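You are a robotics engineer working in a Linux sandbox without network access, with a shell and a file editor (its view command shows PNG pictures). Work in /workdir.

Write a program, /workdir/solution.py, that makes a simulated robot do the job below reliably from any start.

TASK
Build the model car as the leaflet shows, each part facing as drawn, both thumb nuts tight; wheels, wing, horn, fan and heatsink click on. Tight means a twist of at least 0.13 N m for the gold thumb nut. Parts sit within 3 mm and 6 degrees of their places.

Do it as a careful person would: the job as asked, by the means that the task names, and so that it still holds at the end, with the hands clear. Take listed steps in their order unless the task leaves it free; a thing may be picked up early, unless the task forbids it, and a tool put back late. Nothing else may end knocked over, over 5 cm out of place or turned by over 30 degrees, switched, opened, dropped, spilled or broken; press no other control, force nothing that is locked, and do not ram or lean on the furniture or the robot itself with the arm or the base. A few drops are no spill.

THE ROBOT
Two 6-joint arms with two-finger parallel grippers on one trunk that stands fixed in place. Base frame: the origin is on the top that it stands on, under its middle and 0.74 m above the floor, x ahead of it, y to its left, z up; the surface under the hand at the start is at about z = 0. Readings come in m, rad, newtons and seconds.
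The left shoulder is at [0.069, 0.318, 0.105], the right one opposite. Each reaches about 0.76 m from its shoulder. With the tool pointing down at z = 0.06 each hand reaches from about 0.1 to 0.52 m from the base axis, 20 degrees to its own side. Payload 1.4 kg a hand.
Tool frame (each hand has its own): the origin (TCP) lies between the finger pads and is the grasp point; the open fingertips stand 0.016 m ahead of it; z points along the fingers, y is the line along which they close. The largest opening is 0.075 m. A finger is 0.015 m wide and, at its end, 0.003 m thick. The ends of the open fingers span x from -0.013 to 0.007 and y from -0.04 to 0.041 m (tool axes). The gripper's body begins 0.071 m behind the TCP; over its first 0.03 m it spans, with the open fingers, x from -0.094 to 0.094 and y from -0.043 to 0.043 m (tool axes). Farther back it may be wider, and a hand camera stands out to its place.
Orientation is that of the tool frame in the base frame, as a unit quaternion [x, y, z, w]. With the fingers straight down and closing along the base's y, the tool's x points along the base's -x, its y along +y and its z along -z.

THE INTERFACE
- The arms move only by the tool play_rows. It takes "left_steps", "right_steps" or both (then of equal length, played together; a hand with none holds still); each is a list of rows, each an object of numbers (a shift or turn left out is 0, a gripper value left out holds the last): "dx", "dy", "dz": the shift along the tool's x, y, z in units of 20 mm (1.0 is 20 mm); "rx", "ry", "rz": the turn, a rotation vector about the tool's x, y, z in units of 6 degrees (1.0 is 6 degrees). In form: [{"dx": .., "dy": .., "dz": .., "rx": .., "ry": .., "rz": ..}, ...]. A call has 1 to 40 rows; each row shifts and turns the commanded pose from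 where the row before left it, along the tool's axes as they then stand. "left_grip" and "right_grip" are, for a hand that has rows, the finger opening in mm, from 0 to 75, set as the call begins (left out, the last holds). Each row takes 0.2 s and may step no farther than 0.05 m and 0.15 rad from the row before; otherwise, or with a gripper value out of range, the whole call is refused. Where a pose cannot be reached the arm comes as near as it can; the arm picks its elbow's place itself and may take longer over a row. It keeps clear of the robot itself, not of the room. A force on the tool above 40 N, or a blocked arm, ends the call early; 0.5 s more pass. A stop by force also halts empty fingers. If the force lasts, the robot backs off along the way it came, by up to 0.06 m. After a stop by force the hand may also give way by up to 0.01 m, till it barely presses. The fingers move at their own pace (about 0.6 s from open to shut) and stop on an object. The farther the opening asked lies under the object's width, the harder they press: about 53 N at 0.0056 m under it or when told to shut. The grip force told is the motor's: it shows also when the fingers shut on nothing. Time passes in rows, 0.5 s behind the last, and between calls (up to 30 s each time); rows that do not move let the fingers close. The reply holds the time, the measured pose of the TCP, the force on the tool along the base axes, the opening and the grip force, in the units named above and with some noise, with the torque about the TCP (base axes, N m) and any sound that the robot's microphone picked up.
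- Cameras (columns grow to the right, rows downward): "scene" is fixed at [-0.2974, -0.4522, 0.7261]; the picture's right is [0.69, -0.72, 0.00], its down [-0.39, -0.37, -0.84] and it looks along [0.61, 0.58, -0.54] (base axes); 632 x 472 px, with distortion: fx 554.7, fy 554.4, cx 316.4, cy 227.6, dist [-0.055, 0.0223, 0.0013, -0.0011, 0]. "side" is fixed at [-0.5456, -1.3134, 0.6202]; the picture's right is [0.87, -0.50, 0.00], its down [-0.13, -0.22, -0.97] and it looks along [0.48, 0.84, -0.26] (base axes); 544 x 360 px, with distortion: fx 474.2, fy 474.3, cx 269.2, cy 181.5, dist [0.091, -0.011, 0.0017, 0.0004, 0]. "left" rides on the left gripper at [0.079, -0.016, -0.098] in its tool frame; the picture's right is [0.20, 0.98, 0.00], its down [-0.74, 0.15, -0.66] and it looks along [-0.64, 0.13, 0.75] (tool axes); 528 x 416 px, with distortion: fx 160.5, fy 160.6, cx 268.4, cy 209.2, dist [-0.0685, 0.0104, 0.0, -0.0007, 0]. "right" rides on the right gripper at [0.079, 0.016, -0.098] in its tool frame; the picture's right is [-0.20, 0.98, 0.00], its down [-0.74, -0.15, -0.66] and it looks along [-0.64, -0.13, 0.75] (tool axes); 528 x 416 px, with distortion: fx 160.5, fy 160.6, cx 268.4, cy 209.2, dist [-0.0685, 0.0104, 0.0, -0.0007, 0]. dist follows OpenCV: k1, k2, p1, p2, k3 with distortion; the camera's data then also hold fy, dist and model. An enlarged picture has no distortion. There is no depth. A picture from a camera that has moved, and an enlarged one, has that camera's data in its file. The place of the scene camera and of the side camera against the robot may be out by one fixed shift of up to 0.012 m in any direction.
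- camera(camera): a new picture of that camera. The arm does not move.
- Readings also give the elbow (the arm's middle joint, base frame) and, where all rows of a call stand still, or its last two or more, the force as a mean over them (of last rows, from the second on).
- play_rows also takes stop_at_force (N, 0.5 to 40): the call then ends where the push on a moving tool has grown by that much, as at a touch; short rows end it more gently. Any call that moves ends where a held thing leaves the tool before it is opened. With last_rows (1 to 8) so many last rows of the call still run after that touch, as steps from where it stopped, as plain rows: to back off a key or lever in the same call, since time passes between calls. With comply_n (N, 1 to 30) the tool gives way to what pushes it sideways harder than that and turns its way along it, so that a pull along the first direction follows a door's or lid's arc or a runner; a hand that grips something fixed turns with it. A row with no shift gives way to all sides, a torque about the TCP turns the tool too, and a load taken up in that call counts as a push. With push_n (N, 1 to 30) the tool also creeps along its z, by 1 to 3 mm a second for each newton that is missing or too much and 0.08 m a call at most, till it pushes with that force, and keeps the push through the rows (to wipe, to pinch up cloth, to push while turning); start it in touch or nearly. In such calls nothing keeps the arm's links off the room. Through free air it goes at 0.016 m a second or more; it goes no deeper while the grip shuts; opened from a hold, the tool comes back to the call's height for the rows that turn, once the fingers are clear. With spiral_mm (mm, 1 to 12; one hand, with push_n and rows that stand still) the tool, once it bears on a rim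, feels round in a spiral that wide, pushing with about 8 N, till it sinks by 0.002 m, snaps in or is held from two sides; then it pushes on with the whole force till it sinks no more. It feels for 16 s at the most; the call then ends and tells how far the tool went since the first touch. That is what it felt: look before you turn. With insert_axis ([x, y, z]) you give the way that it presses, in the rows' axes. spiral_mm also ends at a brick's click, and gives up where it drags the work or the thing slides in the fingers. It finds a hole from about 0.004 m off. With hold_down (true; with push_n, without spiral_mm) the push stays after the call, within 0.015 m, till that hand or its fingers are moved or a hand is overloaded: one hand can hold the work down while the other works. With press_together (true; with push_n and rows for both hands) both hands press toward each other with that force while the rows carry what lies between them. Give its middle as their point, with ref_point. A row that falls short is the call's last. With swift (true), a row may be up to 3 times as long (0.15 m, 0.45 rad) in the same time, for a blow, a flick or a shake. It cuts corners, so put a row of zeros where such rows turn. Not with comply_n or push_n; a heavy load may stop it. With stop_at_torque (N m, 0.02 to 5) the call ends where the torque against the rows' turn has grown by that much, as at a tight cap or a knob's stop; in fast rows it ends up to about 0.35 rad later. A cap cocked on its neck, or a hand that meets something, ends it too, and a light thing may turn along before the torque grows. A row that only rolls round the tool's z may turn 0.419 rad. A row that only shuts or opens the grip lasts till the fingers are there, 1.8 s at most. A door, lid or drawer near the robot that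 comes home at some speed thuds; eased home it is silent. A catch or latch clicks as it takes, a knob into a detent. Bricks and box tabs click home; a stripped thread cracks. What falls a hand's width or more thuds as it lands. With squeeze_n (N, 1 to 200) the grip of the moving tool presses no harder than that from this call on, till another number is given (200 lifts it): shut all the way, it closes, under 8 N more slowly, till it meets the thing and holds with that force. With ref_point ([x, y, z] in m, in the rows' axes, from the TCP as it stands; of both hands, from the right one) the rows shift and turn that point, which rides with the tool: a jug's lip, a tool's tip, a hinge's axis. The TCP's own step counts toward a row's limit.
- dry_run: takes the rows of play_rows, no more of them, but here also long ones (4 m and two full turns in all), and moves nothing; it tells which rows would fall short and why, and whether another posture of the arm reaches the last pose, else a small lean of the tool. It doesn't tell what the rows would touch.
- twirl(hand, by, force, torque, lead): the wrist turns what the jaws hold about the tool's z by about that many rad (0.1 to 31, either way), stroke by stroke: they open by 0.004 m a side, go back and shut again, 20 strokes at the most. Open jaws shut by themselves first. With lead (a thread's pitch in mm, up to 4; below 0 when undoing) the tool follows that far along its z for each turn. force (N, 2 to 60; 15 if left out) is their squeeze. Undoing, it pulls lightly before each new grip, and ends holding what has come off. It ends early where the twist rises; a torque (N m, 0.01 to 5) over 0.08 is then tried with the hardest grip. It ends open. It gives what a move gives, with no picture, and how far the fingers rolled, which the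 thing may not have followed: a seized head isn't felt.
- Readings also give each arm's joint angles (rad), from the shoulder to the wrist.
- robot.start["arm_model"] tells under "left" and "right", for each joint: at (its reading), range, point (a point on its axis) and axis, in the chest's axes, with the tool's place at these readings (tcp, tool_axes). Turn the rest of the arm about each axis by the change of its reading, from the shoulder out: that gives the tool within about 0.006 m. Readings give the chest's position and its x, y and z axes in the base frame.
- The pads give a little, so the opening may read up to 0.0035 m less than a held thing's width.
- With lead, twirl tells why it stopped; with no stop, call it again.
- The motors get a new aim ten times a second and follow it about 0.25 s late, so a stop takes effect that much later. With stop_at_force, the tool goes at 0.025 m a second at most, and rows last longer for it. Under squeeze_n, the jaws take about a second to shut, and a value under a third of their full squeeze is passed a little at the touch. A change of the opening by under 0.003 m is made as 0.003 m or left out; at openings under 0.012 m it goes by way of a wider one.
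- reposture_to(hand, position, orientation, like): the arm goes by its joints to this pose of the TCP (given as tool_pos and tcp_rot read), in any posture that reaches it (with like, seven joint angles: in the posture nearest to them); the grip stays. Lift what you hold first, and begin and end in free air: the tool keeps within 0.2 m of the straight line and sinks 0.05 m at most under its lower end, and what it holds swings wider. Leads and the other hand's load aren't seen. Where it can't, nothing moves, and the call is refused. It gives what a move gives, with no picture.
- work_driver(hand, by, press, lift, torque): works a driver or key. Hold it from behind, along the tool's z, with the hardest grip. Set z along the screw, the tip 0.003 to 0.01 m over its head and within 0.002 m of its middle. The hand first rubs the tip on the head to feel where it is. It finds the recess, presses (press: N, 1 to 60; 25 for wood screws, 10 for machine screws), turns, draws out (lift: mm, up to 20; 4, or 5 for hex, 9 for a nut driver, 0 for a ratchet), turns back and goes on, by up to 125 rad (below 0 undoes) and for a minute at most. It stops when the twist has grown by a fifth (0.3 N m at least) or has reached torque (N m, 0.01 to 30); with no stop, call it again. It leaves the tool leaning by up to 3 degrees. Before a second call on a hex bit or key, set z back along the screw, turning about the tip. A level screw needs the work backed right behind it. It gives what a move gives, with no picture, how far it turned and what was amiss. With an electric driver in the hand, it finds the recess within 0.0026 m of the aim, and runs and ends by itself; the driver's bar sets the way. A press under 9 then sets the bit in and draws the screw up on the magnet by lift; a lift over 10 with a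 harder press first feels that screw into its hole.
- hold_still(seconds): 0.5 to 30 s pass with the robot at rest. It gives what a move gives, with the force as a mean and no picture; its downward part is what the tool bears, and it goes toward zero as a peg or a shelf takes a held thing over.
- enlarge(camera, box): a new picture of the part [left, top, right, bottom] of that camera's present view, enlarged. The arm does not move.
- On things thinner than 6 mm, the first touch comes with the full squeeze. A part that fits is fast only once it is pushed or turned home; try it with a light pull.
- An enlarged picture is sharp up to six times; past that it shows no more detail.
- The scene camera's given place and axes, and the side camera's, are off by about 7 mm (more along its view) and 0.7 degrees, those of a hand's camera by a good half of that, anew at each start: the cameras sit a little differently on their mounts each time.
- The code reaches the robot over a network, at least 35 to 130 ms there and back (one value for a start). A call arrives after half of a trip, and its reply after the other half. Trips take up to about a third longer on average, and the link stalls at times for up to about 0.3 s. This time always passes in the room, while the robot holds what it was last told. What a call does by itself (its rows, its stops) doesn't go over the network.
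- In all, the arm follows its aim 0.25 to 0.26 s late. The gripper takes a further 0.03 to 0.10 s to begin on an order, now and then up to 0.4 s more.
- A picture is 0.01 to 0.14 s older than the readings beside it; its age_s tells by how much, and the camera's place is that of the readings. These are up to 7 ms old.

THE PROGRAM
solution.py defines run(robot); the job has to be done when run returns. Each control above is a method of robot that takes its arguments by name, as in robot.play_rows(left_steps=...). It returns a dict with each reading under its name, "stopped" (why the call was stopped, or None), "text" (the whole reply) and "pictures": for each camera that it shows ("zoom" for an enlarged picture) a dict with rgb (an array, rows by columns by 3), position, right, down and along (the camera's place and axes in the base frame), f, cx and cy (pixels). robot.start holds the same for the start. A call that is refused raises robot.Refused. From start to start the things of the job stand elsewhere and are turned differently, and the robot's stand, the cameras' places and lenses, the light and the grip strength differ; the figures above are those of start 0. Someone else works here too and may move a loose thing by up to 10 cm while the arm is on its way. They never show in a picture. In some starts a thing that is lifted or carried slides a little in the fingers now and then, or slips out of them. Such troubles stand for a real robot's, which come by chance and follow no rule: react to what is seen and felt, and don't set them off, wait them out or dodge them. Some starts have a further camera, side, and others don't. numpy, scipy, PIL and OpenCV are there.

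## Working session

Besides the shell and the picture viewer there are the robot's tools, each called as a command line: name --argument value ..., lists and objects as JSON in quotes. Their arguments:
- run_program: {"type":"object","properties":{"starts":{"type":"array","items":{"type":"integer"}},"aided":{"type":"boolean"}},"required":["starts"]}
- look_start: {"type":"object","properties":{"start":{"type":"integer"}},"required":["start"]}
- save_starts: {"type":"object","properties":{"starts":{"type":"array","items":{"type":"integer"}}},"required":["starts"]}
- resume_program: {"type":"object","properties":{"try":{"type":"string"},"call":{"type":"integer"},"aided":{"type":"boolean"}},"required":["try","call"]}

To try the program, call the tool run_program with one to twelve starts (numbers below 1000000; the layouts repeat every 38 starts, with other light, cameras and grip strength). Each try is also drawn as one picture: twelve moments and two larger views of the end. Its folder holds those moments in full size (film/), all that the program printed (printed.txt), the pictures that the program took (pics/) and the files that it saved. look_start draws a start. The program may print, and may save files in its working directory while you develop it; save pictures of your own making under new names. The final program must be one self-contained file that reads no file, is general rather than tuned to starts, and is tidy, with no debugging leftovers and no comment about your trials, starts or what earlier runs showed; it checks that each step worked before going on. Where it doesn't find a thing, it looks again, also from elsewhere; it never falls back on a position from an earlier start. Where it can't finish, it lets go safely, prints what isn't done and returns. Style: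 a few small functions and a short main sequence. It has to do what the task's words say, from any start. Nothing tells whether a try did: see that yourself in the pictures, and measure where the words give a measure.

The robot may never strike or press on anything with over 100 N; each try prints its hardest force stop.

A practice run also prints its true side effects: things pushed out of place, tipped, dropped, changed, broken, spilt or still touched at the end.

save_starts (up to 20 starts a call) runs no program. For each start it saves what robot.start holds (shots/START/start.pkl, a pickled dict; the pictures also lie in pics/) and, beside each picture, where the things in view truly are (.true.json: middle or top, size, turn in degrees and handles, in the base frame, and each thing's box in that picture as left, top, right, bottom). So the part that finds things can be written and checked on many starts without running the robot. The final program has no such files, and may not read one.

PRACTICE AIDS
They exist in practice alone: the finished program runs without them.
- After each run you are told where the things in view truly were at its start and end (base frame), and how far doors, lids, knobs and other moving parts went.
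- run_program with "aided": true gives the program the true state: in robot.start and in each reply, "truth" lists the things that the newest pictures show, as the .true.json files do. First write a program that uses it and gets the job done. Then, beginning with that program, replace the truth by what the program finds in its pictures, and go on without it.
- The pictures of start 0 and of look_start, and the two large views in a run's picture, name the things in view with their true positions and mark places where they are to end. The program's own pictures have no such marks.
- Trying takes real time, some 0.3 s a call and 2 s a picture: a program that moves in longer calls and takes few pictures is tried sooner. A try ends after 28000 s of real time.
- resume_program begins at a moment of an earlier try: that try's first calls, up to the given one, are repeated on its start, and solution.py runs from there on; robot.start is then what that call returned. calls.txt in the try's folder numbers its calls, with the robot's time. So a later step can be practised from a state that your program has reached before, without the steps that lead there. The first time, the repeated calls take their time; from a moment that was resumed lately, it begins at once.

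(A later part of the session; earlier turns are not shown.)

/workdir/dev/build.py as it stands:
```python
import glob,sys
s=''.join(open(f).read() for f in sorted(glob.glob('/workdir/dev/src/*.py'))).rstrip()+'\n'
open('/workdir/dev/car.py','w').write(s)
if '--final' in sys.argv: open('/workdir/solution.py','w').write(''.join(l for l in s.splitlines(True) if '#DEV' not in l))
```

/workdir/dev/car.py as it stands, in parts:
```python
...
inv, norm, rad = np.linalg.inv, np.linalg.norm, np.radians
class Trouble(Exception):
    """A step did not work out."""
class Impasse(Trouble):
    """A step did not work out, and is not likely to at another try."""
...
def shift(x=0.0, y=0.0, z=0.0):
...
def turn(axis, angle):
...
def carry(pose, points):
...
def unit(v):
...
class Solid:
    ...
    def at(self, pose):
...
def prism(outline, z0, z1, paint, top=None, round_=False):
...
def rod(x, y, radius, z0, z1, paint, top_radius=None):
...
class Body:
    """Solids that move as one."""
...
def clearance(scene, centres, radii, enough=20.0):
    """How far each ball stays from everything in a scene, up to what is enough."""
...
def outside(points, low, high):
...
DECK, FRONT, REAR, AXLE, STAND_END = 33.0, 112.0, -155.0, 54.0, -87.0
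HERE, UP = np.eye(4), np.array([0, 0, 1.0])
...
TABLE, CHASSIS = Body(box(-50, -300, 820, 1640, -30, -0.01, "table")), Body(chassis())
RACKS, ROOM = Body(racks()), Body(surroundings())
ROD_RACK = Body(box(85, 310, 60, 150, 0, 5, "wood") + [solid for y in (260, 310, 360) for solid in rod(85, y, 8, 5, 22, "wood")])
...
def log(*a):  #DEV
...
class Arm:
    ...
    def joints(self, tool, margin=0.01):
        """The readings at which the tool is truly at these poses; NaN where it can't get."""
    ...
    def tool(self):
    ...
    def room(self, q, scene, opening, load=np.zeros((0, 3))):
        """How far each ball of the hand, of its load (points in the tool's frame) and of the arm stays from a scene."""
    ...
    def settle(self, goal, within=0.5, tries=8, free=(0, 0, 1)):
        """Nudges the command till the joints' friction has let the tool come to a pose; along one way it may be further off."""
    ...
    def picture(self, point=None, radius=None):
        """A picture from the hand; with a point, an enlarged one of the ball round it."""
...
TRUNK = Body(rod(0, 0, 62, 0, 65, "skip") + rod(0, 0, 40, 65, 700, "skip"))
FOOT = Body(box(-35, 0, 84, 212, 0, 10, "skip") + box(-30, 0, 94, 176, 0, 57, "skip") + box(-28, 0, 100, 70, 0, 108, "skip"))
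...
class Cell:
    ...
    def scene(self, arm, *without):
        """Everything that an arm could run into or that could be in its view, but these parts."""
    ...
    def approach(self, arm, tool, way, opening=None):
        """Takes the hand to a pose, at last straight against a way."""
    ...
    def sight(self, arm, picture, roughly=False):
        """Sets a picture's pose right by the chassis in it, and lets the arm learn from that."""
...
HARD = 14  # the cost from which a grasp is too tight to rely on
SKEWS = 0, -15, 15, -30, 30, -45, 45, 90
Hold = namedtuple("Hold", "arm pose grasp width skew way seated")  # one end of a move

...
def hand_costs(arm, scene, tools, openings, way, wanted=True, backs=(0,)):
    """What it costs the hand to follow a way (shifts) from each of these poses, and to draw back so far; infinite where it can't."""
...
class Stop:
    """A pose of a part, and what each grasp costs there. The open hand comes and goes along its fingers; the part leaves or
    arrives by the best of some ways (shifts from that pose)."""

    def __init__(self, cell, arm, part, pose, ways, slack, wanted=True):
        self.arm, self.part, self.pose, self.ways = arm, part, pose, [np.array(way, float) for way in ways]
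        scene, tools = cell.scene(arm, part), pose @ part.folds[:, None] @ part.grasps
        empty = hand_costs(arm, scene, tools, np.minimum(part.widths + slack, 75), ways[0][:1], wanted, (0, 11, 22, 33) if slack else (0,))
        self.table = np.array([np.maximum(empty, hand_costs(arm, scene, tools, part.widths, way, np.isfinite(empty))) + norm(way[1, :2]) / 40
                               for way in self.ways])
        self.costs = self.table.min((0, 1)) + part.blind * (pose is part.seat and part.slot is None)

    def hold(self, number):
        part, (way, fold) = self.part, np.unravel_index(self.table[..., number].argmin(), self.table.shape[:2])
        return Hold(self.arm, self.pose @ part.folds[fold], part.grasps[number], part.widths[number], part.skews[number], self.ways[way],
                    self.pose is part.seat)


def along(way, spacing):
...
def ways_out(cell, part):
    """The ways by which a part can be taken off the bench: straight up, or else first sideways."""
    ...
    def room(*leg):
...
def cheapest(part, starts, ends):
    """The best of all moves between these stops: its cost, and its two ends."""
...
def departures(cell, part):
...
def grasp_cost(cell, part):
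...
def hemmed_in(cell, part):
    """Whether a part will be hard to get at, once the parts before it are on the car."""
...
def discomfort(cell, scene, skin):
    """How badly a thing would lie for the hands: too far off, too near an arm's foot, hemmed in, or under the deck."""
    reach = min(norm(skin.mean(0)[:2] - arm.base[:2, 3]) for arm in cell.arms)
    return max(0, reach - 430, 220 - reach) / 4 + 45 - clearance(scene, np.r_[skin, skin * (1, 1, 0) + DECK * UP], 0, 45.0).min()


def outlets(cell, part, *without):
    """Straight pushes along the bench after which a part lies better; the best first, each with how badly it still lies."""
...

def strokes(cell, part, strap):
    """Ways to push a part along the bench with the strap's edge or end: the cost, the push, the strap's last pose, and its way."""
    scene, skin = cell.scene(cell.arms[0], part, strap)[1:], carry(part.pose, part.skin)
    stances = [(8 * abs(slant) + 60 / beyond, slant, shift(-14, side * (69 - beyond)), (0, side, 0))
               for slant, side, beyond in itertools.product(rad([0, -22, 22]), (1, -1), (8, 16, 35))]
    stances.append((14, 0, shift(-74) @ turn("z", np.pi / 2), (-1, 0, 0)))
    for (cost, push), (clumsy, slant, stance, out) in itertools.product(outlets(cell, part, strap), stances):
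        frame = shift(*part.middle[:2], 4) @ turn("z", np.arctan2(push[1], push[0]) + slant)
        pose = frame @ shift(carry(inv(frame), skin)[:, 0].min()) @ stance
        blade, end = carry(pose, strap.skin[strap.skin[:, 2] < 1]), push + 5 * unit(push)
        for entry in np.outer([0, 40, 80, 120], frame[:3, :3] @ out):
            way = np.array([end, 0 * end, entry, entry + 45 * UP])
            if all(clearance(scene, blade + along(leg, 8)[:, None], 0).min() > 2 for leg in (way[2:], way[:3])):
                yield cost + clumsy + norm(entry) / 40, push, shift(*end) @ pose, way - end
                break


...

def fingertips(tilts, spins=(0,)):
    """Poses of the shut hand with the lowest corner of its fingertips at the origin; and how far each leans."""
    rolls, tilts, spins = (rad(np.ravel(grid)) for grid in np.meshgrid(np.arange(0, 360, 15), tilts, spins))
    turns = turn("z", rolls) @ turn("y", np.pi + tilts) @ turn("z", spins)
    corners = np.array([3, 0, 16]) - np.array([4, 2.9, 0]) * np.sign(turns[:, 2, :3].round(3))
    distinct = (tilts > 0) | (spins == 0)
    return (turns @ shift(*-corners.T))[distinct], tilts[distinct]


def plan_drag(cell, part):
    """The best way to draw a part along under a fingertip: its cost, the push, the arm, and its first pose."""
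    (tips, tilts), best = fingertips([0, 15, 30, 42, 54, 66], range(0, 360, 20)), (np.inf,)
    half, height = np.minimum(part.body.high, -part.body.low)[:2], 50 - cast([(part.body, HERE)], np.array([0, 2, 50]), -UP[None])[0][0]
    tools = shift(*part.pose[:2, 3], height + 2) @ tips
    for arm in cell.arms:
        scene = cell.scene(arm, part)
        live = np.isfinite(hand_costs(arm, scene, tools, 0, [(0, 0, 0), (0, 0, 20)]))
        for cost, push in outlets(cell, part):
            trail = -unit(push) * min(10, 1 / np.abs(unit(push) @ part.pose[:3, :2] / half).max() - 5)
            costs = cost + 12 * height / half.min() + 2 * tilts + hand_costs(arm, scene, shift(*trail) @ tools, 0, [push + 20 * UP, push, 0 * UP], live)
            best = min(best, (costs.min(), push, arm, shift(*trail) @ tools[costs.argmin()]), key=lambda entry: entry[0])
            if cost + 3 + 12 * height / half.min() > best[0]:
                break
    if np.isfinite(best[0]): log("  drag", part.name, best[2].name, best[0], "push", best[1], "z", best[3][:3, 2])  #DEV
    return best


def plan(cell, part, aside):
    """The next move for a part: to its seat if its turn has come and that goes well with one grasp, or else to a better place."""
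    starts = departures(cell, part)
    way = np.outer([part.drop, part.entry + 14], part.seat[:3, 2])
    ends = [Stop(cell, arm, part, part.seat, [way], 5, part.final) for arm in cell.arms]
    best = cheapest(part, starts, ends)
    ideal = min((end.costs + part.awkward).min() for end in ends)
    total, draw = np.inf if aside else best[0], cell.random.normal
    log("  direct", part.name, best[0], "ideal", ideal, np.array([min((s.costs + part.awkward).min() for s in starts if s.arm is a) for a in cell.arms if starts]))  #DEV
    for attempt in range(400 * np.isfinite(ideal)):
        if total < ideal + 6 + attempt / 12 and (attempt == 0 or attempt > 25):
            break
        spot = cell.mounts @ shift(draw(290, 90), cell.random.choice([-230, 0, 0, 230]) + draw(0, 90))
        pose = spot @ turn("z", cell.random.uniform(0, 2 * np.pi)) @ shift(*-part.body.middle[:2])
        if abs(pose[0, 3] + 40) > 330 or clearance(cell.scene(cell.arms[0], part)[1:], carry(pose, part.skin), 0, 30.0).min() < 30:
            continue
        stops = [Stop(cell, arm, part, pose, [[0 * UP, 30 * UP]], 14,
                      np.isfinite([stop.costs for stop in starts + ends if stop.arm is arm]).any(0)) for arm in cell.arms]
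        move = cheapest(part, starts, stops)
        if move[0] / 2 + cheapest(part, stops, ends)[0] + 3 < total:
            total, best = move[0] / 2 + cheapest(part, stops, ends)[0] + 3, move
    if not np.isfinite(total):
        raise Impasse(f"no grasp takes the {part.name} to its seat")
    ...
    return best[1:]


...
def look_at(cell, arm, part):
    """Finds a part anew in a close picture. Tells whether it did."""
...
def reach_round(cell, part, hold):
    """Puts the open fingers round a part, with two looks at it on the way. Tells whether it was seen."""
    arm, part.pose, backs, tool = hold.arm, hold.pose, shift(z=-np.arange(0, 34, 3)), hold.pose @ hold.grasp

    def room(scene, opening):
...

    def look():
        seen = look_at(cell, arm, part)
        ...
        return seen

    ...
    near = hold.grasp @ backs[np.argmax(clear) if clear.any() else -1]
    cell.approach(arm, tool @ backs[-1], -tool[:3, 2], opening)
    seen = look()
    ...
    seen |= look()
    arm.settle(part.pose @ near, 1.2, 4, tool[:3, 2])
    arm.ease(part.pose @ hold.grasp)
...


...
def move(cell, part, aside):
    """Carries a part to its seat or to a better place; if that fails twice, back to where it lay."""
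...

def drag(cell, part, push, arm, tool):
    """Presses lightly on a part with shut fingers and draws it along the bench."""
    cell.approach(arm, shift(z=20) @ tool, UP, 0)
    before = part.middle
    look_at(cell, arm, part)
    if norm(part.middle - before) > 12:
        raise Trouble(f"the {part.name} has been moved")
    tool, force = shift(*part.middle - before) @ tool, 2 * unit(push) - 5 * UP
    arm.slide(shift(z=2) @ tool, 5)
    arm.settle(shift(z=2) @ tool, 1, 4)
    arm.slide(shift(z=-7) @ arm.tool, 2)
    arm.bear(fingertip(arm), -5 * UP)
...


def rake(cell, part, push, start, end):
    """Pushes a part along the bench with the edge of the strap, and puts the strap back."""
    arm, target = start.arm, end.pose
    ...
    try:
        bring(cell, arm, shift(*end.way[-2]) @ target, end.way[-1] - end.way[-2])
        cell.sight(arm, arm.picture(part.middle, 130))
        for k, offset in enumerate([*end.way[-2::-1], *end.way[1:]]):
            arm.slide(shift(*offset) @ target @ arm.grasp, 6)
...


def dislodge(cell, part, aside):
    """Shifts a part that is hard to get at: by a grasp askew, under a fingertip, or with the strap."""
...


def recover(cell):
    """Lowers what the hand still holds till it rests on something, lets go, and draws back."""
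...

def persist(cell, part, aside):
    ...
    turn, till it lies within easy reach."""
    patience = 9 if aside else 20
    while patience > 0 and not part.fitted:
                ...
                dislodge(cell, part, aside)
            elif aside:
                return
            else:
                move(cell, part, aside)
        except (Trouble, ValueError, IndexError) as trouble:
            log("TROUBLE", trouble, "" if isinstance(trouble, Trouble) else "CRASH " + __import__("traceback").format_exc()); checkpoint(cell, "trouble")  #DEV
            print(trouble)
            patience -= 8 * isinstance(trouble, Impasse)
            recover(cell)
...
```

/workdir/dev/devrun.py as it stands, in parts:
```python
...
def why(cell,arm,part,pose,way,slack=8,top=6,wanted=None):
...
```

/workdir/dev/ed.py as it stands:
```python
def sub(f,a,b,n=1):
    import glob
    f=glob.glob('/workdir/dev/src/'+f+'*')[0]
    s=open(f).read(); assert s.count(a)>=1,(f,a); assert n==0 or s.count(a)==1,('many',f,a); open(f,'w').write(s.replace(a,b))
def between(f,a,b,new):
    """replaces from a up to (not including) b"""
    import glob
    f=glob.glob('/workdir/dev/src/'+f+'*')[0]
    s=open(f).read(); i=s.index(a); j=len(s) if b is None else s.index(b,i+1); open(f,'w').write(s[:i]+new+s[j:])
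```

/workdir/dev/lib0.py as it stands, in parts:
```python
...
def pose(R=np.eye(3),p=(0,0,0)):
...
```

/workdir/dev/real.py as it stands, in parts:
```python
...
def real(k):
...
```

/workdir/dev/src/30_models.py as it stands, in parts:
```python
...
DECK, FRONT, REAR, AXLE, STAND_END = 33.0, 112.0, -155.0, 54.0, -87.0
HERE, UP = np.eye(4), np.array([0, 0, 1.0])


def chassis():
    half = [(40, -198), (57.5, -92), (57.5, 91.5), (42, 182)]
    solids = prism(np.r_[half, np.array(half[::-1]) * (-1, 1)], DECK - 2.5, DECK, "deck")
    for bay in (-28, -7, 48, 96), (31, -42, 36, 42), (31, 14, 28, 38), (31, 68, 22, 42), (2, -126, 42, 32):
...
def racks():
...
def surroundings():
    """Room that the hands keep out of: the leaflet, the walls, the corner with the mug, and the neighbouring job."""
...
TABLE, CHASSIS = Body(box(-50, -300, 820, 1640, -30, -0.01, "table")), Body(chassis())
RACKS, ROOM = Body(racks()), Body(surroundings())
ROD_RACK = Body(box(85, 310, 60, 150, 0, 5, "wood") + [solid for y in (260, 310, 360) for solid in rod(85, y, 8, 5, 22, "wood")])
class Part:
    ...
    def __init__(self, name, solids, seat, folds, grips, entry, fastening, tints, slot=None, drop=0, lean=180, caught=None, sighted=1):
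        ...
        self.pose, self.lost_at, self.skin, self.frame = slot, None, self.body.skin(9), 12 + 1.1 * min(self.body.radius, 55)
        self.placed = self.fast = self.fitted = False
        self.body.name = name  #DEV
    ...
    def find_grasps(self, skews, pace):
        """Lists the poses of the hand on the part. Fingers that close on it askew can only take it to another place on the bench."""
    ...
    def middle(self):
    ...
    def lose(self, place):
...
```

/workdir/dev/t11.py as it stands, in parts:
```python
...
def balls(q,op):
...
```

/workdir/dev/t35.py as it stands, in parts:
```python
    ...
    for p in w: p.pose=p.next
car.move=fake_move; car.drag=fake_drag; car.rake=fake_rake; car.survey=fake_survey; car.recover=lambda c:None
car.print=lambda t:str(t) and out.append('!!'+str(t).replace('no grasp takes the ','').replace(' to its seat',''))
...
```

View /tmp/a.png

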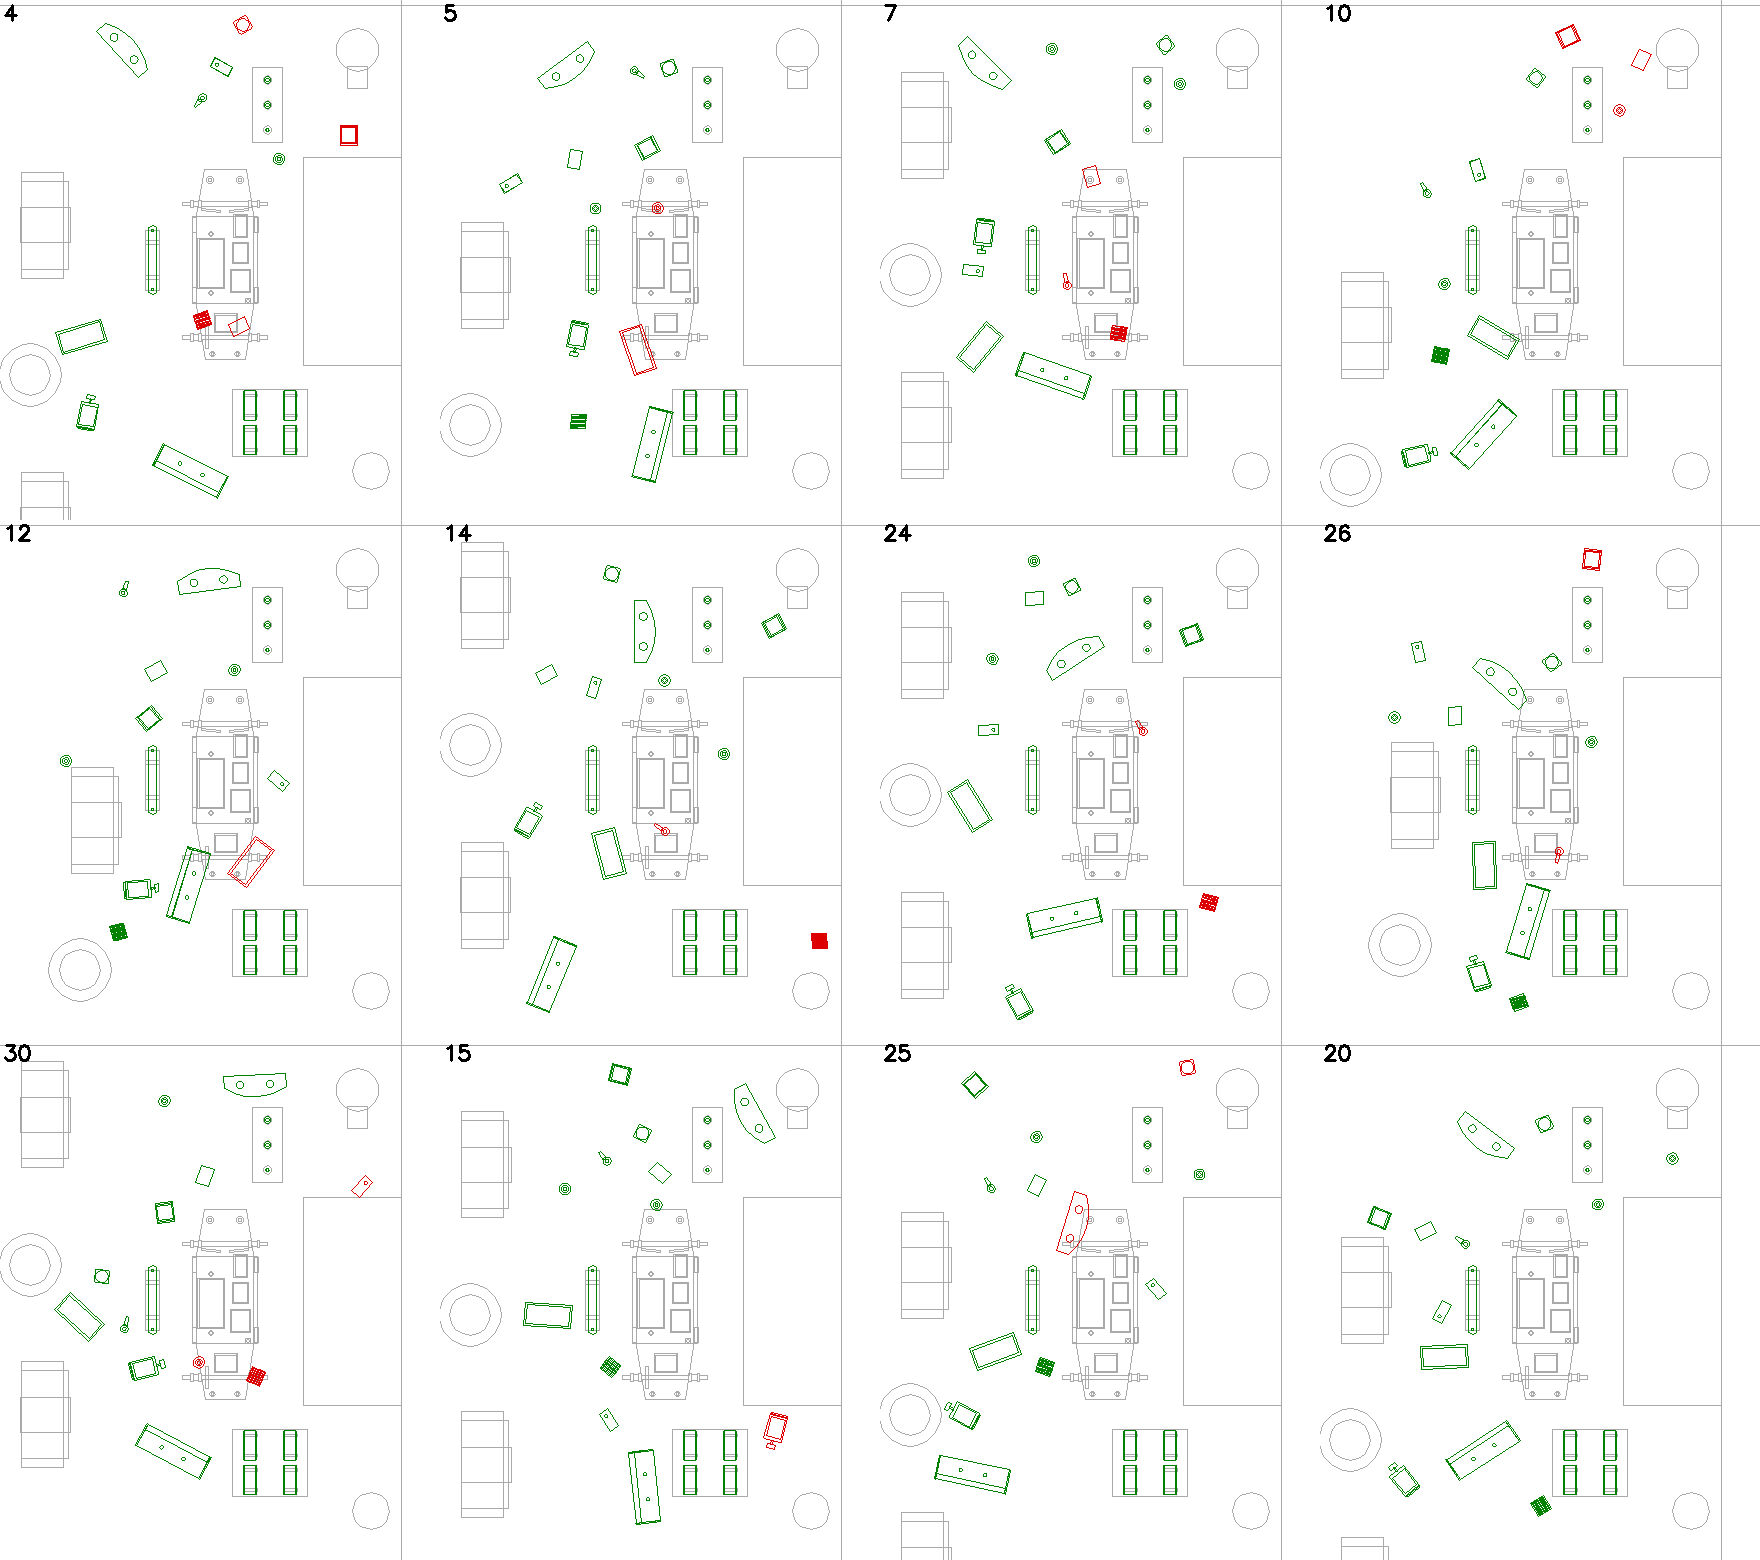

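```bash
cd /workdir/dev; export OMP_NUM_THREADS=1; cat > t37.py <<'EOF'
from real import *
from devrun import why
car.log=lambda *a:None
for a in sys.argv[1:]:
    k,name=a.split(':'); cell=real(int(k))
    for p in cell.parts:
        if p.name.startswith(name) and p.pose is not None and (hemmed_in(cell,p) or p.middle[0]>140):
            p.find_grasps(SKEWS if len(p.folds)<5 else [0],3)
            print('==',k,p.name,p.middle.round(),grasp_cost(cell,p))
            for arm in cell.arms:
                if norm(p.middle[:2]-arm.base[:2,3])<720: why(cell,arm,p,p.pose,[[0,0,0],[0,0,38]],top=2)
EOF
python3 t37.py 4:spee 10:rece 10:spee 10:thum 14:heat 15:moto 24:heat 30:serv 20:thum 25:thum 29:bump 22:bump 7:horn 24:horn 30:heat | cut -c1-170
```

```text
== 4 speed controller [247. 250.  12.] inf
left reachable at 0: 409 all way: 360 of 5220
  room 0.1 tilt 48.0 step 4 ball 58 [-83. -32. -74.] ROOM [25. 61. 34. 53. 38. 44.] own 2.6
  room -0.6 tilt 48.0 step 4 ball 58 [-83. -32. -74.] ROOM [25. 61. 34. 52. 38. 44.] own 2.5
== 10 receiver [193. 400.   8.] inf
== 10 speed controller [ 46. 447.  12.] inf
left reachable at 0: 148 all way: 129 of 5220
  room -7.2 tilt 54.0 step 0 ball 72 [  83.    -15.76 -103.  ] TABLE [ 54.  66.  38.  21. -12.  -9.] own 3.7
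  room -7.2 tilt 54.0 step 0 ball 72 [  83.    -15.76 -103.  ] TABLE [ 54.  66.  38.  21. -12.  -9.] own 3.7
== 10 thumb nut [149. 299.   7.] inf
left reachable at 0: 482 all way: 457 of 8640
  room -5.3 tilt 51.0 step 0 ball 72 [  83.    -15.76 -103.  ] TABLE [ 35.  65.  39.  35. -34. -32.] own 3.8
  room -7.7 tilt 45.0 step 0 ball 70 [ -44.    0. -105.] aerial [41. 60. 48. 27. -7. -7.] own 3.8
== 14 heatsink [ 309. -322.    9.] inf
right reachable at 0: 241 all way: 211 of 5220
  room 6.2 tilt 45.0 step 0 ball 4 finger TABLE [-5. 63. 40. 34. 16. 17.] own 3.2
  room 6.2 tilt 45.0 step 0 ball 4 finger TABLE [-7. 59. 47. 28.  4.  4.] own 3.9
== 15 motor [ 220. -263.   22.] inf
right reachable at 0: 567 all way: 464 of 3680
  room 0.1 tilt 48.0 step 0 ball 72 [  83.     16.01 -103.  ] wheel [  3.  35.  87.  13. -20. -19.] own 2.8
  room 0.0 tilt 51.0 step 0 ball 73 [  50.      9.61 -118.  ] wheel [  2.  34.  91.   7. -21. -18.] own 1.8
== 24 heatsink [ 208. -245.    9.] inf
right reachable at 0: 923 all way: 814 of 5220
  room -4.1 tilt 45.0 step 2 ball 72 [  83.     16.25 -103.  ] wheel [  2.  38.  80.  25. -28. -32.] own 3.2
  room -4.9 tilt 45.0 step 2 ball 72 [  83.     16.25 -103.  ] wheel [  3.  38.  81.  24. -28. -32.] own 3.1
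== 30 servo [275. 227.  17.] inf
left reachable at 0: 344 all way: 298 of 5220
  room -3.2 tilt 54.0 step 0 ball 72 [  83.    -16.66 -103.  ] TABLE [-5. 58. 51. 31. 40. 38.] own 3.3
  room -4.6 tilt 51.0 step 0 ball 58 [-83. -32. -74.] ROOM [-5. 60. 44. 37. 38. 39.] own 3.3
== 20 thumb nut [255. 283.   7.] 3.8502747606881047
left reachable at 0: 482 all way: 463 of 8640
  room 4.8 tilt 42.0 step 0 ball 4 finger TABLE [25. 62. 40. 35.  6.  6.] own 3.8
  room 4.7 tilt 45.0 step 0 ball 4 finger TABLE [25. 58. 50. 26.  6.  6.] own 3.8
== 25 thumb nut [189. 251.   7.] 4.418399726932262
left reachable at 0: 865 all way: 789 of 8640
  room 3.3 tilt 45.0 step 2 ball 74 [  15.     -4.89 -118.  ] aerial [22. 34. 89. 13. 10. 10.] own 3.8
  room 1.7 tilt 45.0 step 0 ball 4 finger TABLE [21. 36. 91.  9. 10. 10.] own 3.7
== 29 bumper [126. 457.   8.] inf
left reachable at 0: 154 all way: 132 of 1590
  room 0.4 tilt 48.0 step 0 ball 50 finger ROOM [44. 45. 76. 12. 15. 14.] own 2.2
  room -1.3 tilt 45.0 step 0 ball 50 finger ROOM [43. 47. 71. 19. 14. 15.] own 2.8
== 22 bumper [165. 368.   8.] 10.703098555513545
left reachable at 0: 106 all way: 94 of 1590
  room 3.2 tilt 45.0 step 0 ball 5 finger TABLE [ 34.  61.  43.  34. -22. -24.] own 3.6
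  room 0.2 tilt 45.0 step 0 ball 5 finger TABLE [ 34.  62.  43.  34. -22. -24.] own 2.9
== 7 horn [-77. -43.   6.] inf
left reachable at 0: 950 all way: 904 of 2610
  room -0.1 tilt 3.0 step 3 ball 4 finger CHASSIS [-59.  26.  90.  63.  -3. 111.] own 2.8
  room -0.1 tilt 6.0 step 3 ball 4 finger CHASSIS [-60.  25.  92.  60.  -6. 110.] own 2.8
right reachable at 0: 1172 all way: 1122 of 2610
  room -0.4 tilt 48.0 step 0 ball 72 [  83.     15.75 -103.  ] TABLE [ 60.   7. 132.   5.  35.  38.] own 2.8
  room -1.6 tilt 45.0 step 0 ball 19 finger CHASSIS [ 58.   8. 129.   9.  32.  39.] own 2.8
== 24 horn [ 72. 104.   6.] inf
left reachable at 0: 913 all way: 856 of 2610
  room 0.9 tilt 3.0 step 4 ball 16 finger CHASSIS [-18.  51.  46.  84.   2. -49.] own 2.8
  room 0.7 tilt 3.0 step 4 ball 16 finger CHASSIS [-18.  51.  47.  83.   2. -50.] own 2.9
right reachable at 0: 215 all way: 181 of 2610
  room -8.7 tilt 39.0 step 0 ball 61 [-57. -32. -74.] CHASSIS [ 32.  68.  39.  61. -38. 109.] own 3.8
  room -8.8 tilt 36.0 step 0 ball 72 [  83.     16.25 -103.  ] CHASSIS [ 43.  57.  48.  44. -19. -29.] own 2.4
== 30 heatsink [  62. -153.    9.] 9.85871646911469
left reachable at 0: 248 all way: 221 of 5220
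  room -9.5 tilt 51.0 step 0 ball 72 [  83.    -16.66 -103.  ] thumb nut [-59.  64.  41.  30. -28. -25.] own 3.8
  room -9.9 tilt 51.0 step 0 ball 72 [  83.    -16.66 -103.  ] thumb nut [-59.  64.  41.  30. -28. -25.] own 3.4
right reachable at 0: 2151 all way: 2046 of 5220
  room 8.0 tilt 0.0 step 0 ball 0 finger TABLE [ 9. 41. 71. 67.  0. 16.] own 2.7
  room 7.8 tilt 3.0 step 0 ball 0 finger TABLE [ 9. 44. 66. 72. -1. 16.] own 2.6
```

```bash
cd /workdir/dev; export OMP_NUM_THREADS=1; cat > /tmp/x.py <<'EOF'
import sys; sys.path.insert(0,'/workdir/dev')
from real import *
from devrun import why
for k,n in (14,7),(30,7):
  cell=real(k); p=cell.parts[n]; a=cell.arms[1]
  for pace in 12,6,3:
    p.find_grasps(SKEWS,pace); print(k,pace,grasp_cost(cell,p),[w[1].round() for w in ways_out(cell,p)][:3])
  sc=cell.scene(a,p); T=p.pose@p.folds[:,None]@p.grasps
  for backs in (0,),(11,),(22,),(33,): print(backs,hand_costs(a,sc,T,np.minimum(p.widths+8,75),[(0,0,0)],True,backs).min())
  print(hand_costs(a,sc,T,p.widths,[(0,0,0),(0,0,38)]).min())
  skin=carry(p.pose,p.skin); print(clearance(sc[1:],skin,0).min(),clearance(sc[1:],skin+38*UP,0).min())
EOF
python3 /tmp/x.py
```

```text
14 12 inf [array([ 0.,  0., 38.])]
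14 6 inf [array([ 0.,  0., 38.])]
14 3 inf [array([ 0.,  0., 38.])]
(0,) 0.9316715776075583
(11,) 0.8673254576961396
(22,) 1.6624815462625955
(33,) inf
0.9316705336778582
20.0 20.0
30 12 inf [array([31., 26.,  2.]), array([20., 35.,  2.]), array([  7., -39.,   2.])]
30 6 inf [array([31., 26.,  2.]), array([20., 35.,  2.]), array([  7., -39.,   2.])]
30 3 9.85871646911469 [array([31., 26.,  2.]), array([20., 35.,  2.]), array([  7., -39.,   2.])]
(0,) 0.7511710539011
(11,) 0.7073309279875347
(22,) 0.7547501628628248
(33,) 0.760107933353671
0.8615604709356983
13.5 -2.6482616392056286
```

```bash
cd /workdir/dev; cat > /tmp/e3.py <<'EOF'
import sys; sys.path.insert(0,'/workdir/dev')
from ed import *
sub('30','''HERE, UP = np.eye(4), np.array([0, 0, 1.0])
''','''HERE, UP = np.eye(4), np.array([0, 0, 1.0])
PLATE = np.array([(40, -198), (57.5, -92), (57.5, 91.5), (42, 182), (-42, 182), (-57.5, 91.5), (-57.5, -92), (-40, -198)])
''')
sub('30','''    half = [(40, -198), (57.5, -92), (57.5, 91.5), (42, 182)]
    solids = prism(np.r_[half, np.array(half[::-1]) * (-1, 1)], DECK - 2.5, DECK, "deck")''','''    solids = prism(PLATE, DECK - 2.5, DECK, "deck")''')
sub('30','''RACKS, ROOM = Body(racks()), Body(surroundings())''','''RACKS, ROOM, UNDER_DECK = Body(racks()), Body(surroundings()), Body(prism(PLATE, -100, 100, "skip"))''')
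sub('80','''    return max(0, reach - 430, 220 - reach) / 4 + 45 - clearance(scene, np.r_[skin, skin * (1, 1, 0) + DECK * UP], 0, 45.0).min()''',
'''    room = clearance(scene, np.r_[skin, skin * (1, 1, 0) + DECK * UP], 0, 45.0).min()
    return max(0, reach - 430, 220 - reach) / 4 + 45 - room - clearance([(UNDER_DECK, HERE)], skin, 0, 1.0).min() / 2''')
between('80','def strokes(cell, part, strap):','def fingertips(','''def stances():
    """Ways to hold the strap for a push along x: lying with an edge ahead, or as a paddle with a face or its end ahead.
    Each has a cost, a slant against the push, the strap's pose, and the way by which it can be slipped in."""
    for slant, side, beyond in itertools.product(rad([0, -22, 22]), (1, -1), (8, 16, 35)):
        yield 8 * abs(slant) + 60 / beyond, slant, shift(0, side * (69 - beyond), 4), (0, side, 0)
    for rise, lean, flip in itertools.product(rad([45, 60, 75, 90, 115, 140, 165, 180]), rad([0, -25, 25, -50, 50]), (0, np.pi)):
        pose = turn("x", lean) @ turn("y", -rise) @ turn("z", -np.pi / 2) @ turn("y", flip) @ shift(0, 60.5, -2)
        if rise < 2.5 or not lean:
            yield 7 + 4 * abs(rise - 1.7) + 4 * abs(lean), 0, shift(z=5.5 + 6 * np.sin(rise)) @ pose, (-1, 0, 0)


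def stroke(scene, skin, strap, push, slant, stance, out):
    """The strap's last pose in a stroke against a thing, and its way back from there; None if it would hit something else."""
    frame, blade = shift(*skin.mean(0)[:2]) @ turn("z", np.arctan2(push[1], push[0]) + slant), carry(stance, strap.skin)
    behind = carry(inv(frame), skin)[:, 0].min() - blade[blade[:, 2] < skin[:, 2].max() + 3, 0].max() - 5.5
    blade, end = carry(frame @ shift(behind), blade), push + 5 * unit(push)
    for entry in np.outer([0, 40, 80, 120], frame[:3, :3] @ out):
        way = np.array([end, 0 * end, entry, entry + 45 * UP])
        if clearance(scene, blade + along(way[:3], 8)[:, None], 0, 3.0).min() < 2:
            return None
        if clearance(scene, blade + along(way[2:], 8)[:, None], 0, 3.0).min() > 2:
            return shift(*end) @ frame @ shift(behind) @ stance, way - end


def plan_stroke(cell, part):
    """The best stroke of the strap against a part: its cost, the push, and the strap's move from where it lies."""
    strap, scene, skin = cell.strap, cell.scene(cell.arms[0], part, cell.strap)[1:], carry(part.pose, part.skin)
    starts, best = departures(cell, strap), (np.inf,)
    for (cost, push), (clumsy, *stance) in sorted(itertools.product(outlets(cell, part, strap), stances()), key=lambda pair: pair[0][0] + pair[1][0]):
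        if cost + clumsy + 8 > best[0]:
            break
        if found := stroke(scene, skin, strap, push, *stance):
            ends = [Stop(cell, start.arm, strap, found[0], found[1:], 0, np.isfinite(start.costs)) for start in starts]
            effort, *move = cheapest(strap, starts, ends)
            best = min(best, (cost + clumsy + effort, push, *move), key=lambda entry: entry[0])
    if np.isfinite(best[0]): log("  stroke", part.name, best[2].arm.name, best[0], "push", best[1], "entry", best[3].way[2] - best[3].way[1], "grasp", best[2].grasp[:3, 3], "axis", best[3].pose[:3, 1], "hand", (best[3].pose @ best[3].grasp)[:3, 2])  #DEV
    return best


''')
# approach from above
sub('80','''Hold = namedtuple("Hold", "arm pose grasp width skew way seated")''','''Hold = namedtuple("Hold", "arm pose grasp width skew steep way seated")''')
between('80','''    """A pose of a part, and what each grasp costs''','''        self.table =''','''    """A pose of a part, and what each grasp costs there. The open hand comes and goes along its fingers, or if need be from
    above; the part leaves or arrives by the best of some ways (shifts from that pose)."""

    def __init__(self, cell, arm, part, pose, ways, slack, wanted=True):
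        self.arm, self.part, self.pose, self.ways = arm, part, pose, [np.array(way, float) for way in ways]
        scene, tools, openings = cell.scene(arm, part), pose @ part.folds[:, None] @ part.grasps, np.minimum(part.widths + slack, 75)
        empty = hand_costs(arm, scene, tools, openings, ways[0][:1], wanted, (0, 11, 22, 33) if slack else (0,))
        self.steep = np.isinf(empty) & (pose is part.pose and not part.racked)
        empty = np.minimum(empty, 4 + hand_costs(arm, scene, tools, openings, [0 * UP, 33 * UP], self.steep))
''')
sub('80','''part.skews[number], self.ways[way],
                    self.pose is part.seat)''','''part.skews[number],
                    self.steep[fold, number], self.ways[way], self.pose is part.seat)''')
sub('90','''    arm, part.pose, backs, tool = hold.arm, hold.pose, shift(z=-np.arange(0, 34, 3)), hold.pose @ hold.grasp
''','''    arm, part.pose, tool = hold.arm, hold.pose, hold.pose @ hold.grasp
    out = UP if hold.steep else -tool[:3, 2]
    backs = shift(*np.outer(out @ tool[:3, :3], np.arange(0, 34, 3)))
''')
sub('90','cell.approach(arm, tool @ backs[-1], -tool[:3, 2], opening)','cell.approach(arm, tool @ backs[-1], out, opening)')
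sub('90','arm.settle(part.pose @ near, 1.2, 4, tool[:3, 2])','arm.settle(part.pose @ near, 1.2, 4, out)')
# clearing neighbours
sub('80','''        if abs(pose[0, 3] + 40) > 330 or clearance(cell.scene(cell.arms[0], part)[1:], carry(pose, part.skin), 0, 30.0).min() < 30:
            continue''','''        if abs(pose[0, 3] + 40) > 330 or clearance(taken, carry(pose, part.skin), 0, 30.0).min() < 30:
            continue''')
sub('80','''    total, draw = np.inf if aside else best[0], cell.random.normal
''','''    total, draw, taken = np.inf if aside else best[0], cell.random.normal, cell.scene(cell.arms[0], part)[1:]
    taken += [(ELBOW_ROOM, other.pose) for other in cell.parts if other.stuck and other is not part and other.pose is not None]
''')
sub('80','''Hold = namedtuple''','''ELBOW_ROOM = Body(rod(0, 0, 160, -50, 50, "skip"))  # kept free round a part that is stuck
Hold = namedtuple''')
sub('30','self.placed = self.fast = self.fitted = False','self.stuck = self.placed = self.fast = self.fitted = False')
between('90','def dislodge(cell, part, aside):','def recover(','''def clear_round(cell, part):
    """Moves the nearest loose part away from one that can't be got at."""
    loose = [other for other in cell.parts if other is not part and other.slot is None and other.pose is not None and not other.placed]
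    for far, number in sorted((norm(carry(other.pose, other.skin) - part.middle, axis=1).min(), k) for k, other in enumerate(loose)):
        if far < 180 and grasp_cost(cell, loose[number]) < HARD + 6:
            return move(cell, loose[number], True)
    raise Impasse(f"the hands can't get at the {part.name}")


def dislodge(cell, part, aside):
    """Shifts a part that is hard to get at: by a grasp askew, or with the strap."""
    part.find_grasps(SKEWS if len(part.folds) < 5 else [0], 3)
    try:
        cost, part.stuck = grasp_cost(cell, part), True
        effort, *details = plan_stroke(cell, part) if cost > HARD + 6 and not (part.pose[2, 3] or cell.strap.placed) else (np.inf,)
        log("  dislodge", part.name, cost, effort)  #DEV
        if effort < 3 * cost:
            rake(cell, part, *details)
            part.lose(part.middle)
        elif np.isfinite(cost):
            move(cell, part, aside)
        else:
            clear_round(cell, part)
    finally:
        part.find_grasps([0], 12)


''')
sub('90','''            elif aside:
                return
            else:
                move(cell, part, aside)''','''            elif aside:
                part.stuck = False
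                return
            else:
                move(cell, part, aside)''')
sub('80','if other.stuck and other is not part and other.pose is not None]','if other.stuck and other is not part and not other.placed and other.pose is not None]')
sub('90','patience = 9 if aside else 20','patience = 12 if aside else 20')
sub('90','''            patience -= 8 * isinstance''','''            patience -= 11 * isinstance''')
between('90','def drag(cell','def rake(','')
between('80','def plan_drag(','def plan(','')
sub('90','''        cell.sight(arm, arm.picture(part.middle, 130))
        for k, offset''','''        before = part.middle
        look_at(cell, arm, part)
        log("  rake look", part.middle - before)  #DEV
        if norm(part.middle - before) > 15:
            raise Trouble(f"the {part.name} has been moved")
        if outside(before[None], CHASSIS.low, CHASSIS.high)[0] > 20:
            target = shift(*part.middle - before) @ target
        for k, offset''')
sub('90','with the edge of the strap','with the strap')
EOF
python3 /tmp/e3.py; python3 build.py; python3 lint.py | grep -v "^unused "; export OMP_NUM_THREADS=1
sed -i 's/^def fake_rake.*/def fake_rake(cell,p,push,s,e): out.append(f"{p.name[:4]}:rake{p.middle[:2].round()}{push[:2].round()}ax{abs(e.pose[2,1]):.1f},{abs(e.pose[:3,1]@unit(push)):.1f}"); p.next=shift(*push)@p.pose/; s/car.drag=fake_drag; //' t35.py
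timeout 560 python3 t35.py 4 5 7 10 12 14 15 18 19 20 22 > /tmp/ra.txt 2>&1 & timeout 560 python3 t35.py 24 25 26 28 29 30 31 33 34 35 36 > /tmp/rb.txt 2>&1; wait; cat /tmp/ra.txt /tmp/rb.txt | sed 's/\. */ /g; s/\[ */[/g'
```

```text
4 32 rece:rake[28 -133 ][60 0 ]ax0 0,0 4 rece>k30w10 spee>k30 fan>k15 heat:rake[-45 -120 ][-60 0 ]ax0 0,0 0 LEFT []
5 45 batt>k30w50 thum:rake[-15 104 ][40 0 ]ax0 3,1 0 spee> thum:rake[25 104 ][-120 0 ]ax0 0,0 4 LEFT []
7 48 rece:rake[-27 167 ][-120 0 ]ax0 8,0 4 horn:rake[-77 -43 ][-0 -60 ]ax0 9,0 0 horn>k30 heat:rake[27 -147 ][19 -5 ]ax0 3,1 0 heat:rake[46 -152 ][19 5 ]ax0 3,1 0 heat>w50 LEFT []
10 9 rece:rake[193 400 ][-20 -35 ]ax1 0,0 3 fan> !!the hands can't get at the receiver spee:rake[46 447 ][-70 -121 ]ax1 0,0 0 thum:rake[149 299 ][-36 -135 ]ax1 0,0 0 LEFT ['receiver']
12 18 batt:rake[52 -164 ][19 -5 ]ax0 0,0 0 batt>k15w40 LEFT []
14 20 horn:rake[-6 -99 ][-40 0 ]ax0 0,0 4 horn:rake[-46 -99 ][-40 0 ]ax0 0,0 0 LEFT []
15 9 moto:rake[220 -263 ][10 -39 ]ax0 9,0 0 LEFT []
18 18 rece>k30w40 horn>k45 thum:rake[-32 -174 ][-42 -42 ]ax0 0,0 4 LEFT []
19 7 thum:rake[22 153 ][-26 97 ]ax0 0,0 4 LEFT []
20 3 LEFT []
22 7 bump>k15 thum:rake[14 167 ][-16 58 ]ax0 0,0 4 LEFT []
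24 9 horn:rake[72 104 ][14 -14 ]ax0 0,0 0 heat:rake[208 -245 ][-116 31 ]ax0 6,0 8 LEFT []
25 9 fan>k30 bump:rake[-58 151 ][36 135 ]ax0 6,0 4 LEFT []
26 20 spee>k15 !!wing LEFT ['horn']
28 6 horn:rake[-18 137 ][116 31 ]ax0 0,0 4 LEFT []
29 11 spee:rake[8 169 ][77 21 ]ax0 0,0 0 bump:rake[126 457 ][-135 -36 ]ax0 9,0 0 bump>k15 LEFT []
30 23 !!the hands can't get at the servo heat>k15w50 thum:rake[-52 -125 ][-39 10 ]ax0 0,0 4 LEFT ['servo']
31 17 rece>k30 thum:rake[-26 -140 ][-35 20 ]ax0 0,0 4 LEFT ['horn']
33 19 rece>k30 heat:rake[-23 -137 ][-97 26 ]ax0 0,0 0 thum:rake[-27 134 ][50 87 ]ax0 0,0 4 LEFT []
34 12 horn:rake[-11 128 ][-60 0 ]ax0 0,0 0 horn>k30w20 LEFT []
35 16 thum:rake[-37 116 ][-20 0 ]ax0 0,0 0 thum:rake[-57 116 ][-19 5 ]ax0 0,0 0 LEFT []
36 22 serv>k15 rece>k15w50 heat:rake[-32 -169 ][-87 50 ]ax0 0,0 4 LEFT []
```

```bash
cd /workdir/dev; export OMP_NUM_THREADS=1; cat > t38.py <<'EOF'
from real import *
from devrun import why
from collections import Counter
names={id(TABLE):'TABLE',id(CHASSIS):'CHASSIS',id(RACKS):'RACKS',id(ROD_RACK):'ROD_RACK',id(ROOM):'ROOM',id(TRUNK):'TRUNK',id(FOOT):'FOOT'}
def dbg(cell,p):
    strap=cell.strap; scene=cell.scene(cell.arms[0],p,strap)[1:]; skin=carry(p.pose,p.skin); starts=departures(cell,strap)
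    for s in starts: print(s.arm.name,'grasps',np.isfinite(s.costs).sum(),[(g[1,3].round(),np.degrees(np.arcsin(g[1,2])).round(),g[2,0].round(1)*0+np.sign(g[1,0]*g[2,2]-g[2,0]*g[1,2])) for g in strap.grasps[np.isfinite(s.costs)]][:0])
    O=outlets(cell,p,strap); print('outlets',[(round(c),tuple(q[:2].round().astype(int).tolist())) for c,q in O[:14]],len(O))
    res=[]; n=Counter()
    for (c,push),(cl,*st) in itertools.product(O,stances()):
        f=stroke(scene,skin,strap,push,*st); n['all']+=1
        if not f: continue
        n['blade']+=1
        for s in starts:
            a=s.arm; m=np.isfinite(s.costs); G=(f[0]@strap.folds[:,None]@strap.grasps[m]).reshape(-1,4,4)
            if not len(G): continue
            Q=np.array([a.joints(shift(*o)@G) for o in along(f[1],25)]); ok=~np.isnan(Q[...,0]).any(0)
            if not ok.any(): continue
            n['reach']+=1; sc=cell.scene(a,strap); R=a.room(Q[:,ok],sc,17); i=R.min((0,2)).argmax(); k,b=np.unravel_index(R[:,i].argmin(),R[:,i].shape)
            res.append((R[:,i].min(),push,f[0],G[ok][i],Q[k,ok][i],b,k,a,sc))
    print(n)
    for r,push,pose,g,q,b,k,a,sc in sorted(res,key=lambda r:-r[0])[:8]:
        e=sc[np.argmin([a.room(q,[e],17)[b] for e in sc])]; print(round(r,1),push.round(),'axis',pose[:3,1].round(1),'hand',g[:3,2].round(1),'step',k,a.balls[b,:3] if b<len(a.balls) else 'arm',names.get(id(e[0]),getattr(e[0],'name','other')),np.degrees(q).round())
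if __name__=='__main__':
    cell=real(30); dbg(cell,cell.parts[0])
    cell=real(10); dbg(cell,cell.parts[1])
EOF
python3 t38.py | cut -c1-330
```

```text
left grasps 31 []
right grasps 42 []
outlets [(29, (-87, 50)), (33, (-85, 85)), (37, (-57, 57)), (37, (-69, 40)), (40, (-42, 42)), (44, (-30, 52)), (46, (-97, 26)), (51, (-52, 30)), (51, (-10, 39)), (52, (0, 40)), (53, (-20, 35)), (55, (-140, 0)), (56, (-77, 21)), (56, (10, 39))] 37
Counter({'all': 3034, 'blade': 296, 'reach': 82})
0.5 [-69.  40.   0.] axis [-0. -0.  1.] hand [ 0.8 -0.5  0.2] step 4 [ 5.25 -1.51 14.4 ] ROOM [ -7.  45. 101. -69.  22.  -5.]
0.5 [-52.  30.   0.] axis [-0. -0.  1.] hand [ 0.8 -0.5  0.2] step 3 [ 5.25 -1.51 14.4 ] ROOM [ -7.  45. 101. -69.  22.  -5.]
0.5 [-35.  20.   0.] axis [-0. -0.  1.] hand [ 0.8 -0.5  0.2] step 2 [ 5.25 -1.51 14.4 ] ROOM [ -7.  45. 101. -69.  22.  -5.]
0.5 [-17.  10.   0.] axis [-0. -0.  1.] hand [ 0.8 -0.5  0.2] step 1 [ 5.25 -1.51 14.4 ] ROOM [ -7.  45. 101. -69.  22.  -5.]
-5.1 [-77.  21.   0.] axis [0.1 0.4 0.9] hand [ 1.  -0.2  0.2] step 4 arm body post [ -6.  46. 101. -69.   4. -26.]
-5.1 [-58.  16.   0.] axis [0.1 0.4 0.9] hand [ 1.  -0.2  0.2] step 3 arm body post [ -6.  46. 101. -69.   4. -26.]
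-5.1 [-39.  10.   0.] axis [0.1 0.4 0.9] hand [ 1.  -0.2  0.2] step 2 arm body post [ -6.  46. 101. -69.   4. -26.]
-5.1 [-19.   5.   0.] axis [0.1 0.4 0.9] hand [ 1.  -0.2  0.2] step 1 arm body post [ -6.  46. 101. -69.   4. -26.]
left grasps 49 []
right grasps 0 []
outlets [(71, (31, -116)), (75, (0, -140)), (77, (-20, -35)), (79, (-10, -39)), (84, (-28, 28)), (85, (-28, -28)), (85, (0, -120)), (88, (0, -40)), (88, (26, -97)), (89, (-19, -5)), (89, (-17, -10)), (89, (-35, 20)), (89, (-20, 0)), (90, (-14, -14))] 25
Counter({'all': 2050, 'blade': 727, 'reach': 152})
20.0 [  5. -19.   0.] axis [-0.8  0.2  0.6] hand [ 0.4  0.8 -0.5] step 0 [-0.94  1.51 14.4 ] TABLE [ 54.  56.  53.   9.  -9. -66.]
19.8 [ -5. -19.   0.] axis [-0.4  0.1  0.9] hand [ 0.3  0.9 -0.2] step 0 [  15.     -4.73 -118.  ] aerial [ 45.  57.  56. -12. -25. -31.]
19.4 [ -0. -20.   0.] axis [-0.4 -0.3  0.9] hand [ 0.1  1.  -0.1] step 0 [  50.     -9.46 -118.  ] ROOM [ 37.  57.  59. -14. -48. -34.]
15.0 [-10. -17.   0.] axis [-0.1 -0.2  1. ] hand [ 0.5  0.9 -0.2] step 0 [  15.     -4.73 -118.  ] aerial [ 40.  56.  58. -15. -19.  -3.]
10.5 [ -0. -20.   0.] axis [-0.7  0.4  0.6] hand [ 0.3  0.9 -0.3] step 0 [  50.     -9.46 -118.  ] body post [ 51.  61.  55. -10. -18. -58.]
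9.4 [-10. -39.   0.] axis [-0.1 -0.2  1. ] hand [0.3 1.  0.1] step 2 [  83.    -15.76 -103.  ] thumb nut [ 37.  70.  43. -27. -39.   2.]
9.4 [ -5. -19.   0.] axis [-0.1 -0.2  1. ] hand [0.3 1.  0.1] step 1 [  83.    -15.76 -103.  ] thumb nut [ 37.  70.  43. -27. -39.   2.]
9.3 [-20. -35.   0.] axis [-0.1 -0.2  1. ] hand [ 0.5  0.9 -0.2] step 0 [  15.     -4.73 -118.  ] aerial [ 39.  49.  70. -20. -20.  -3.]
```

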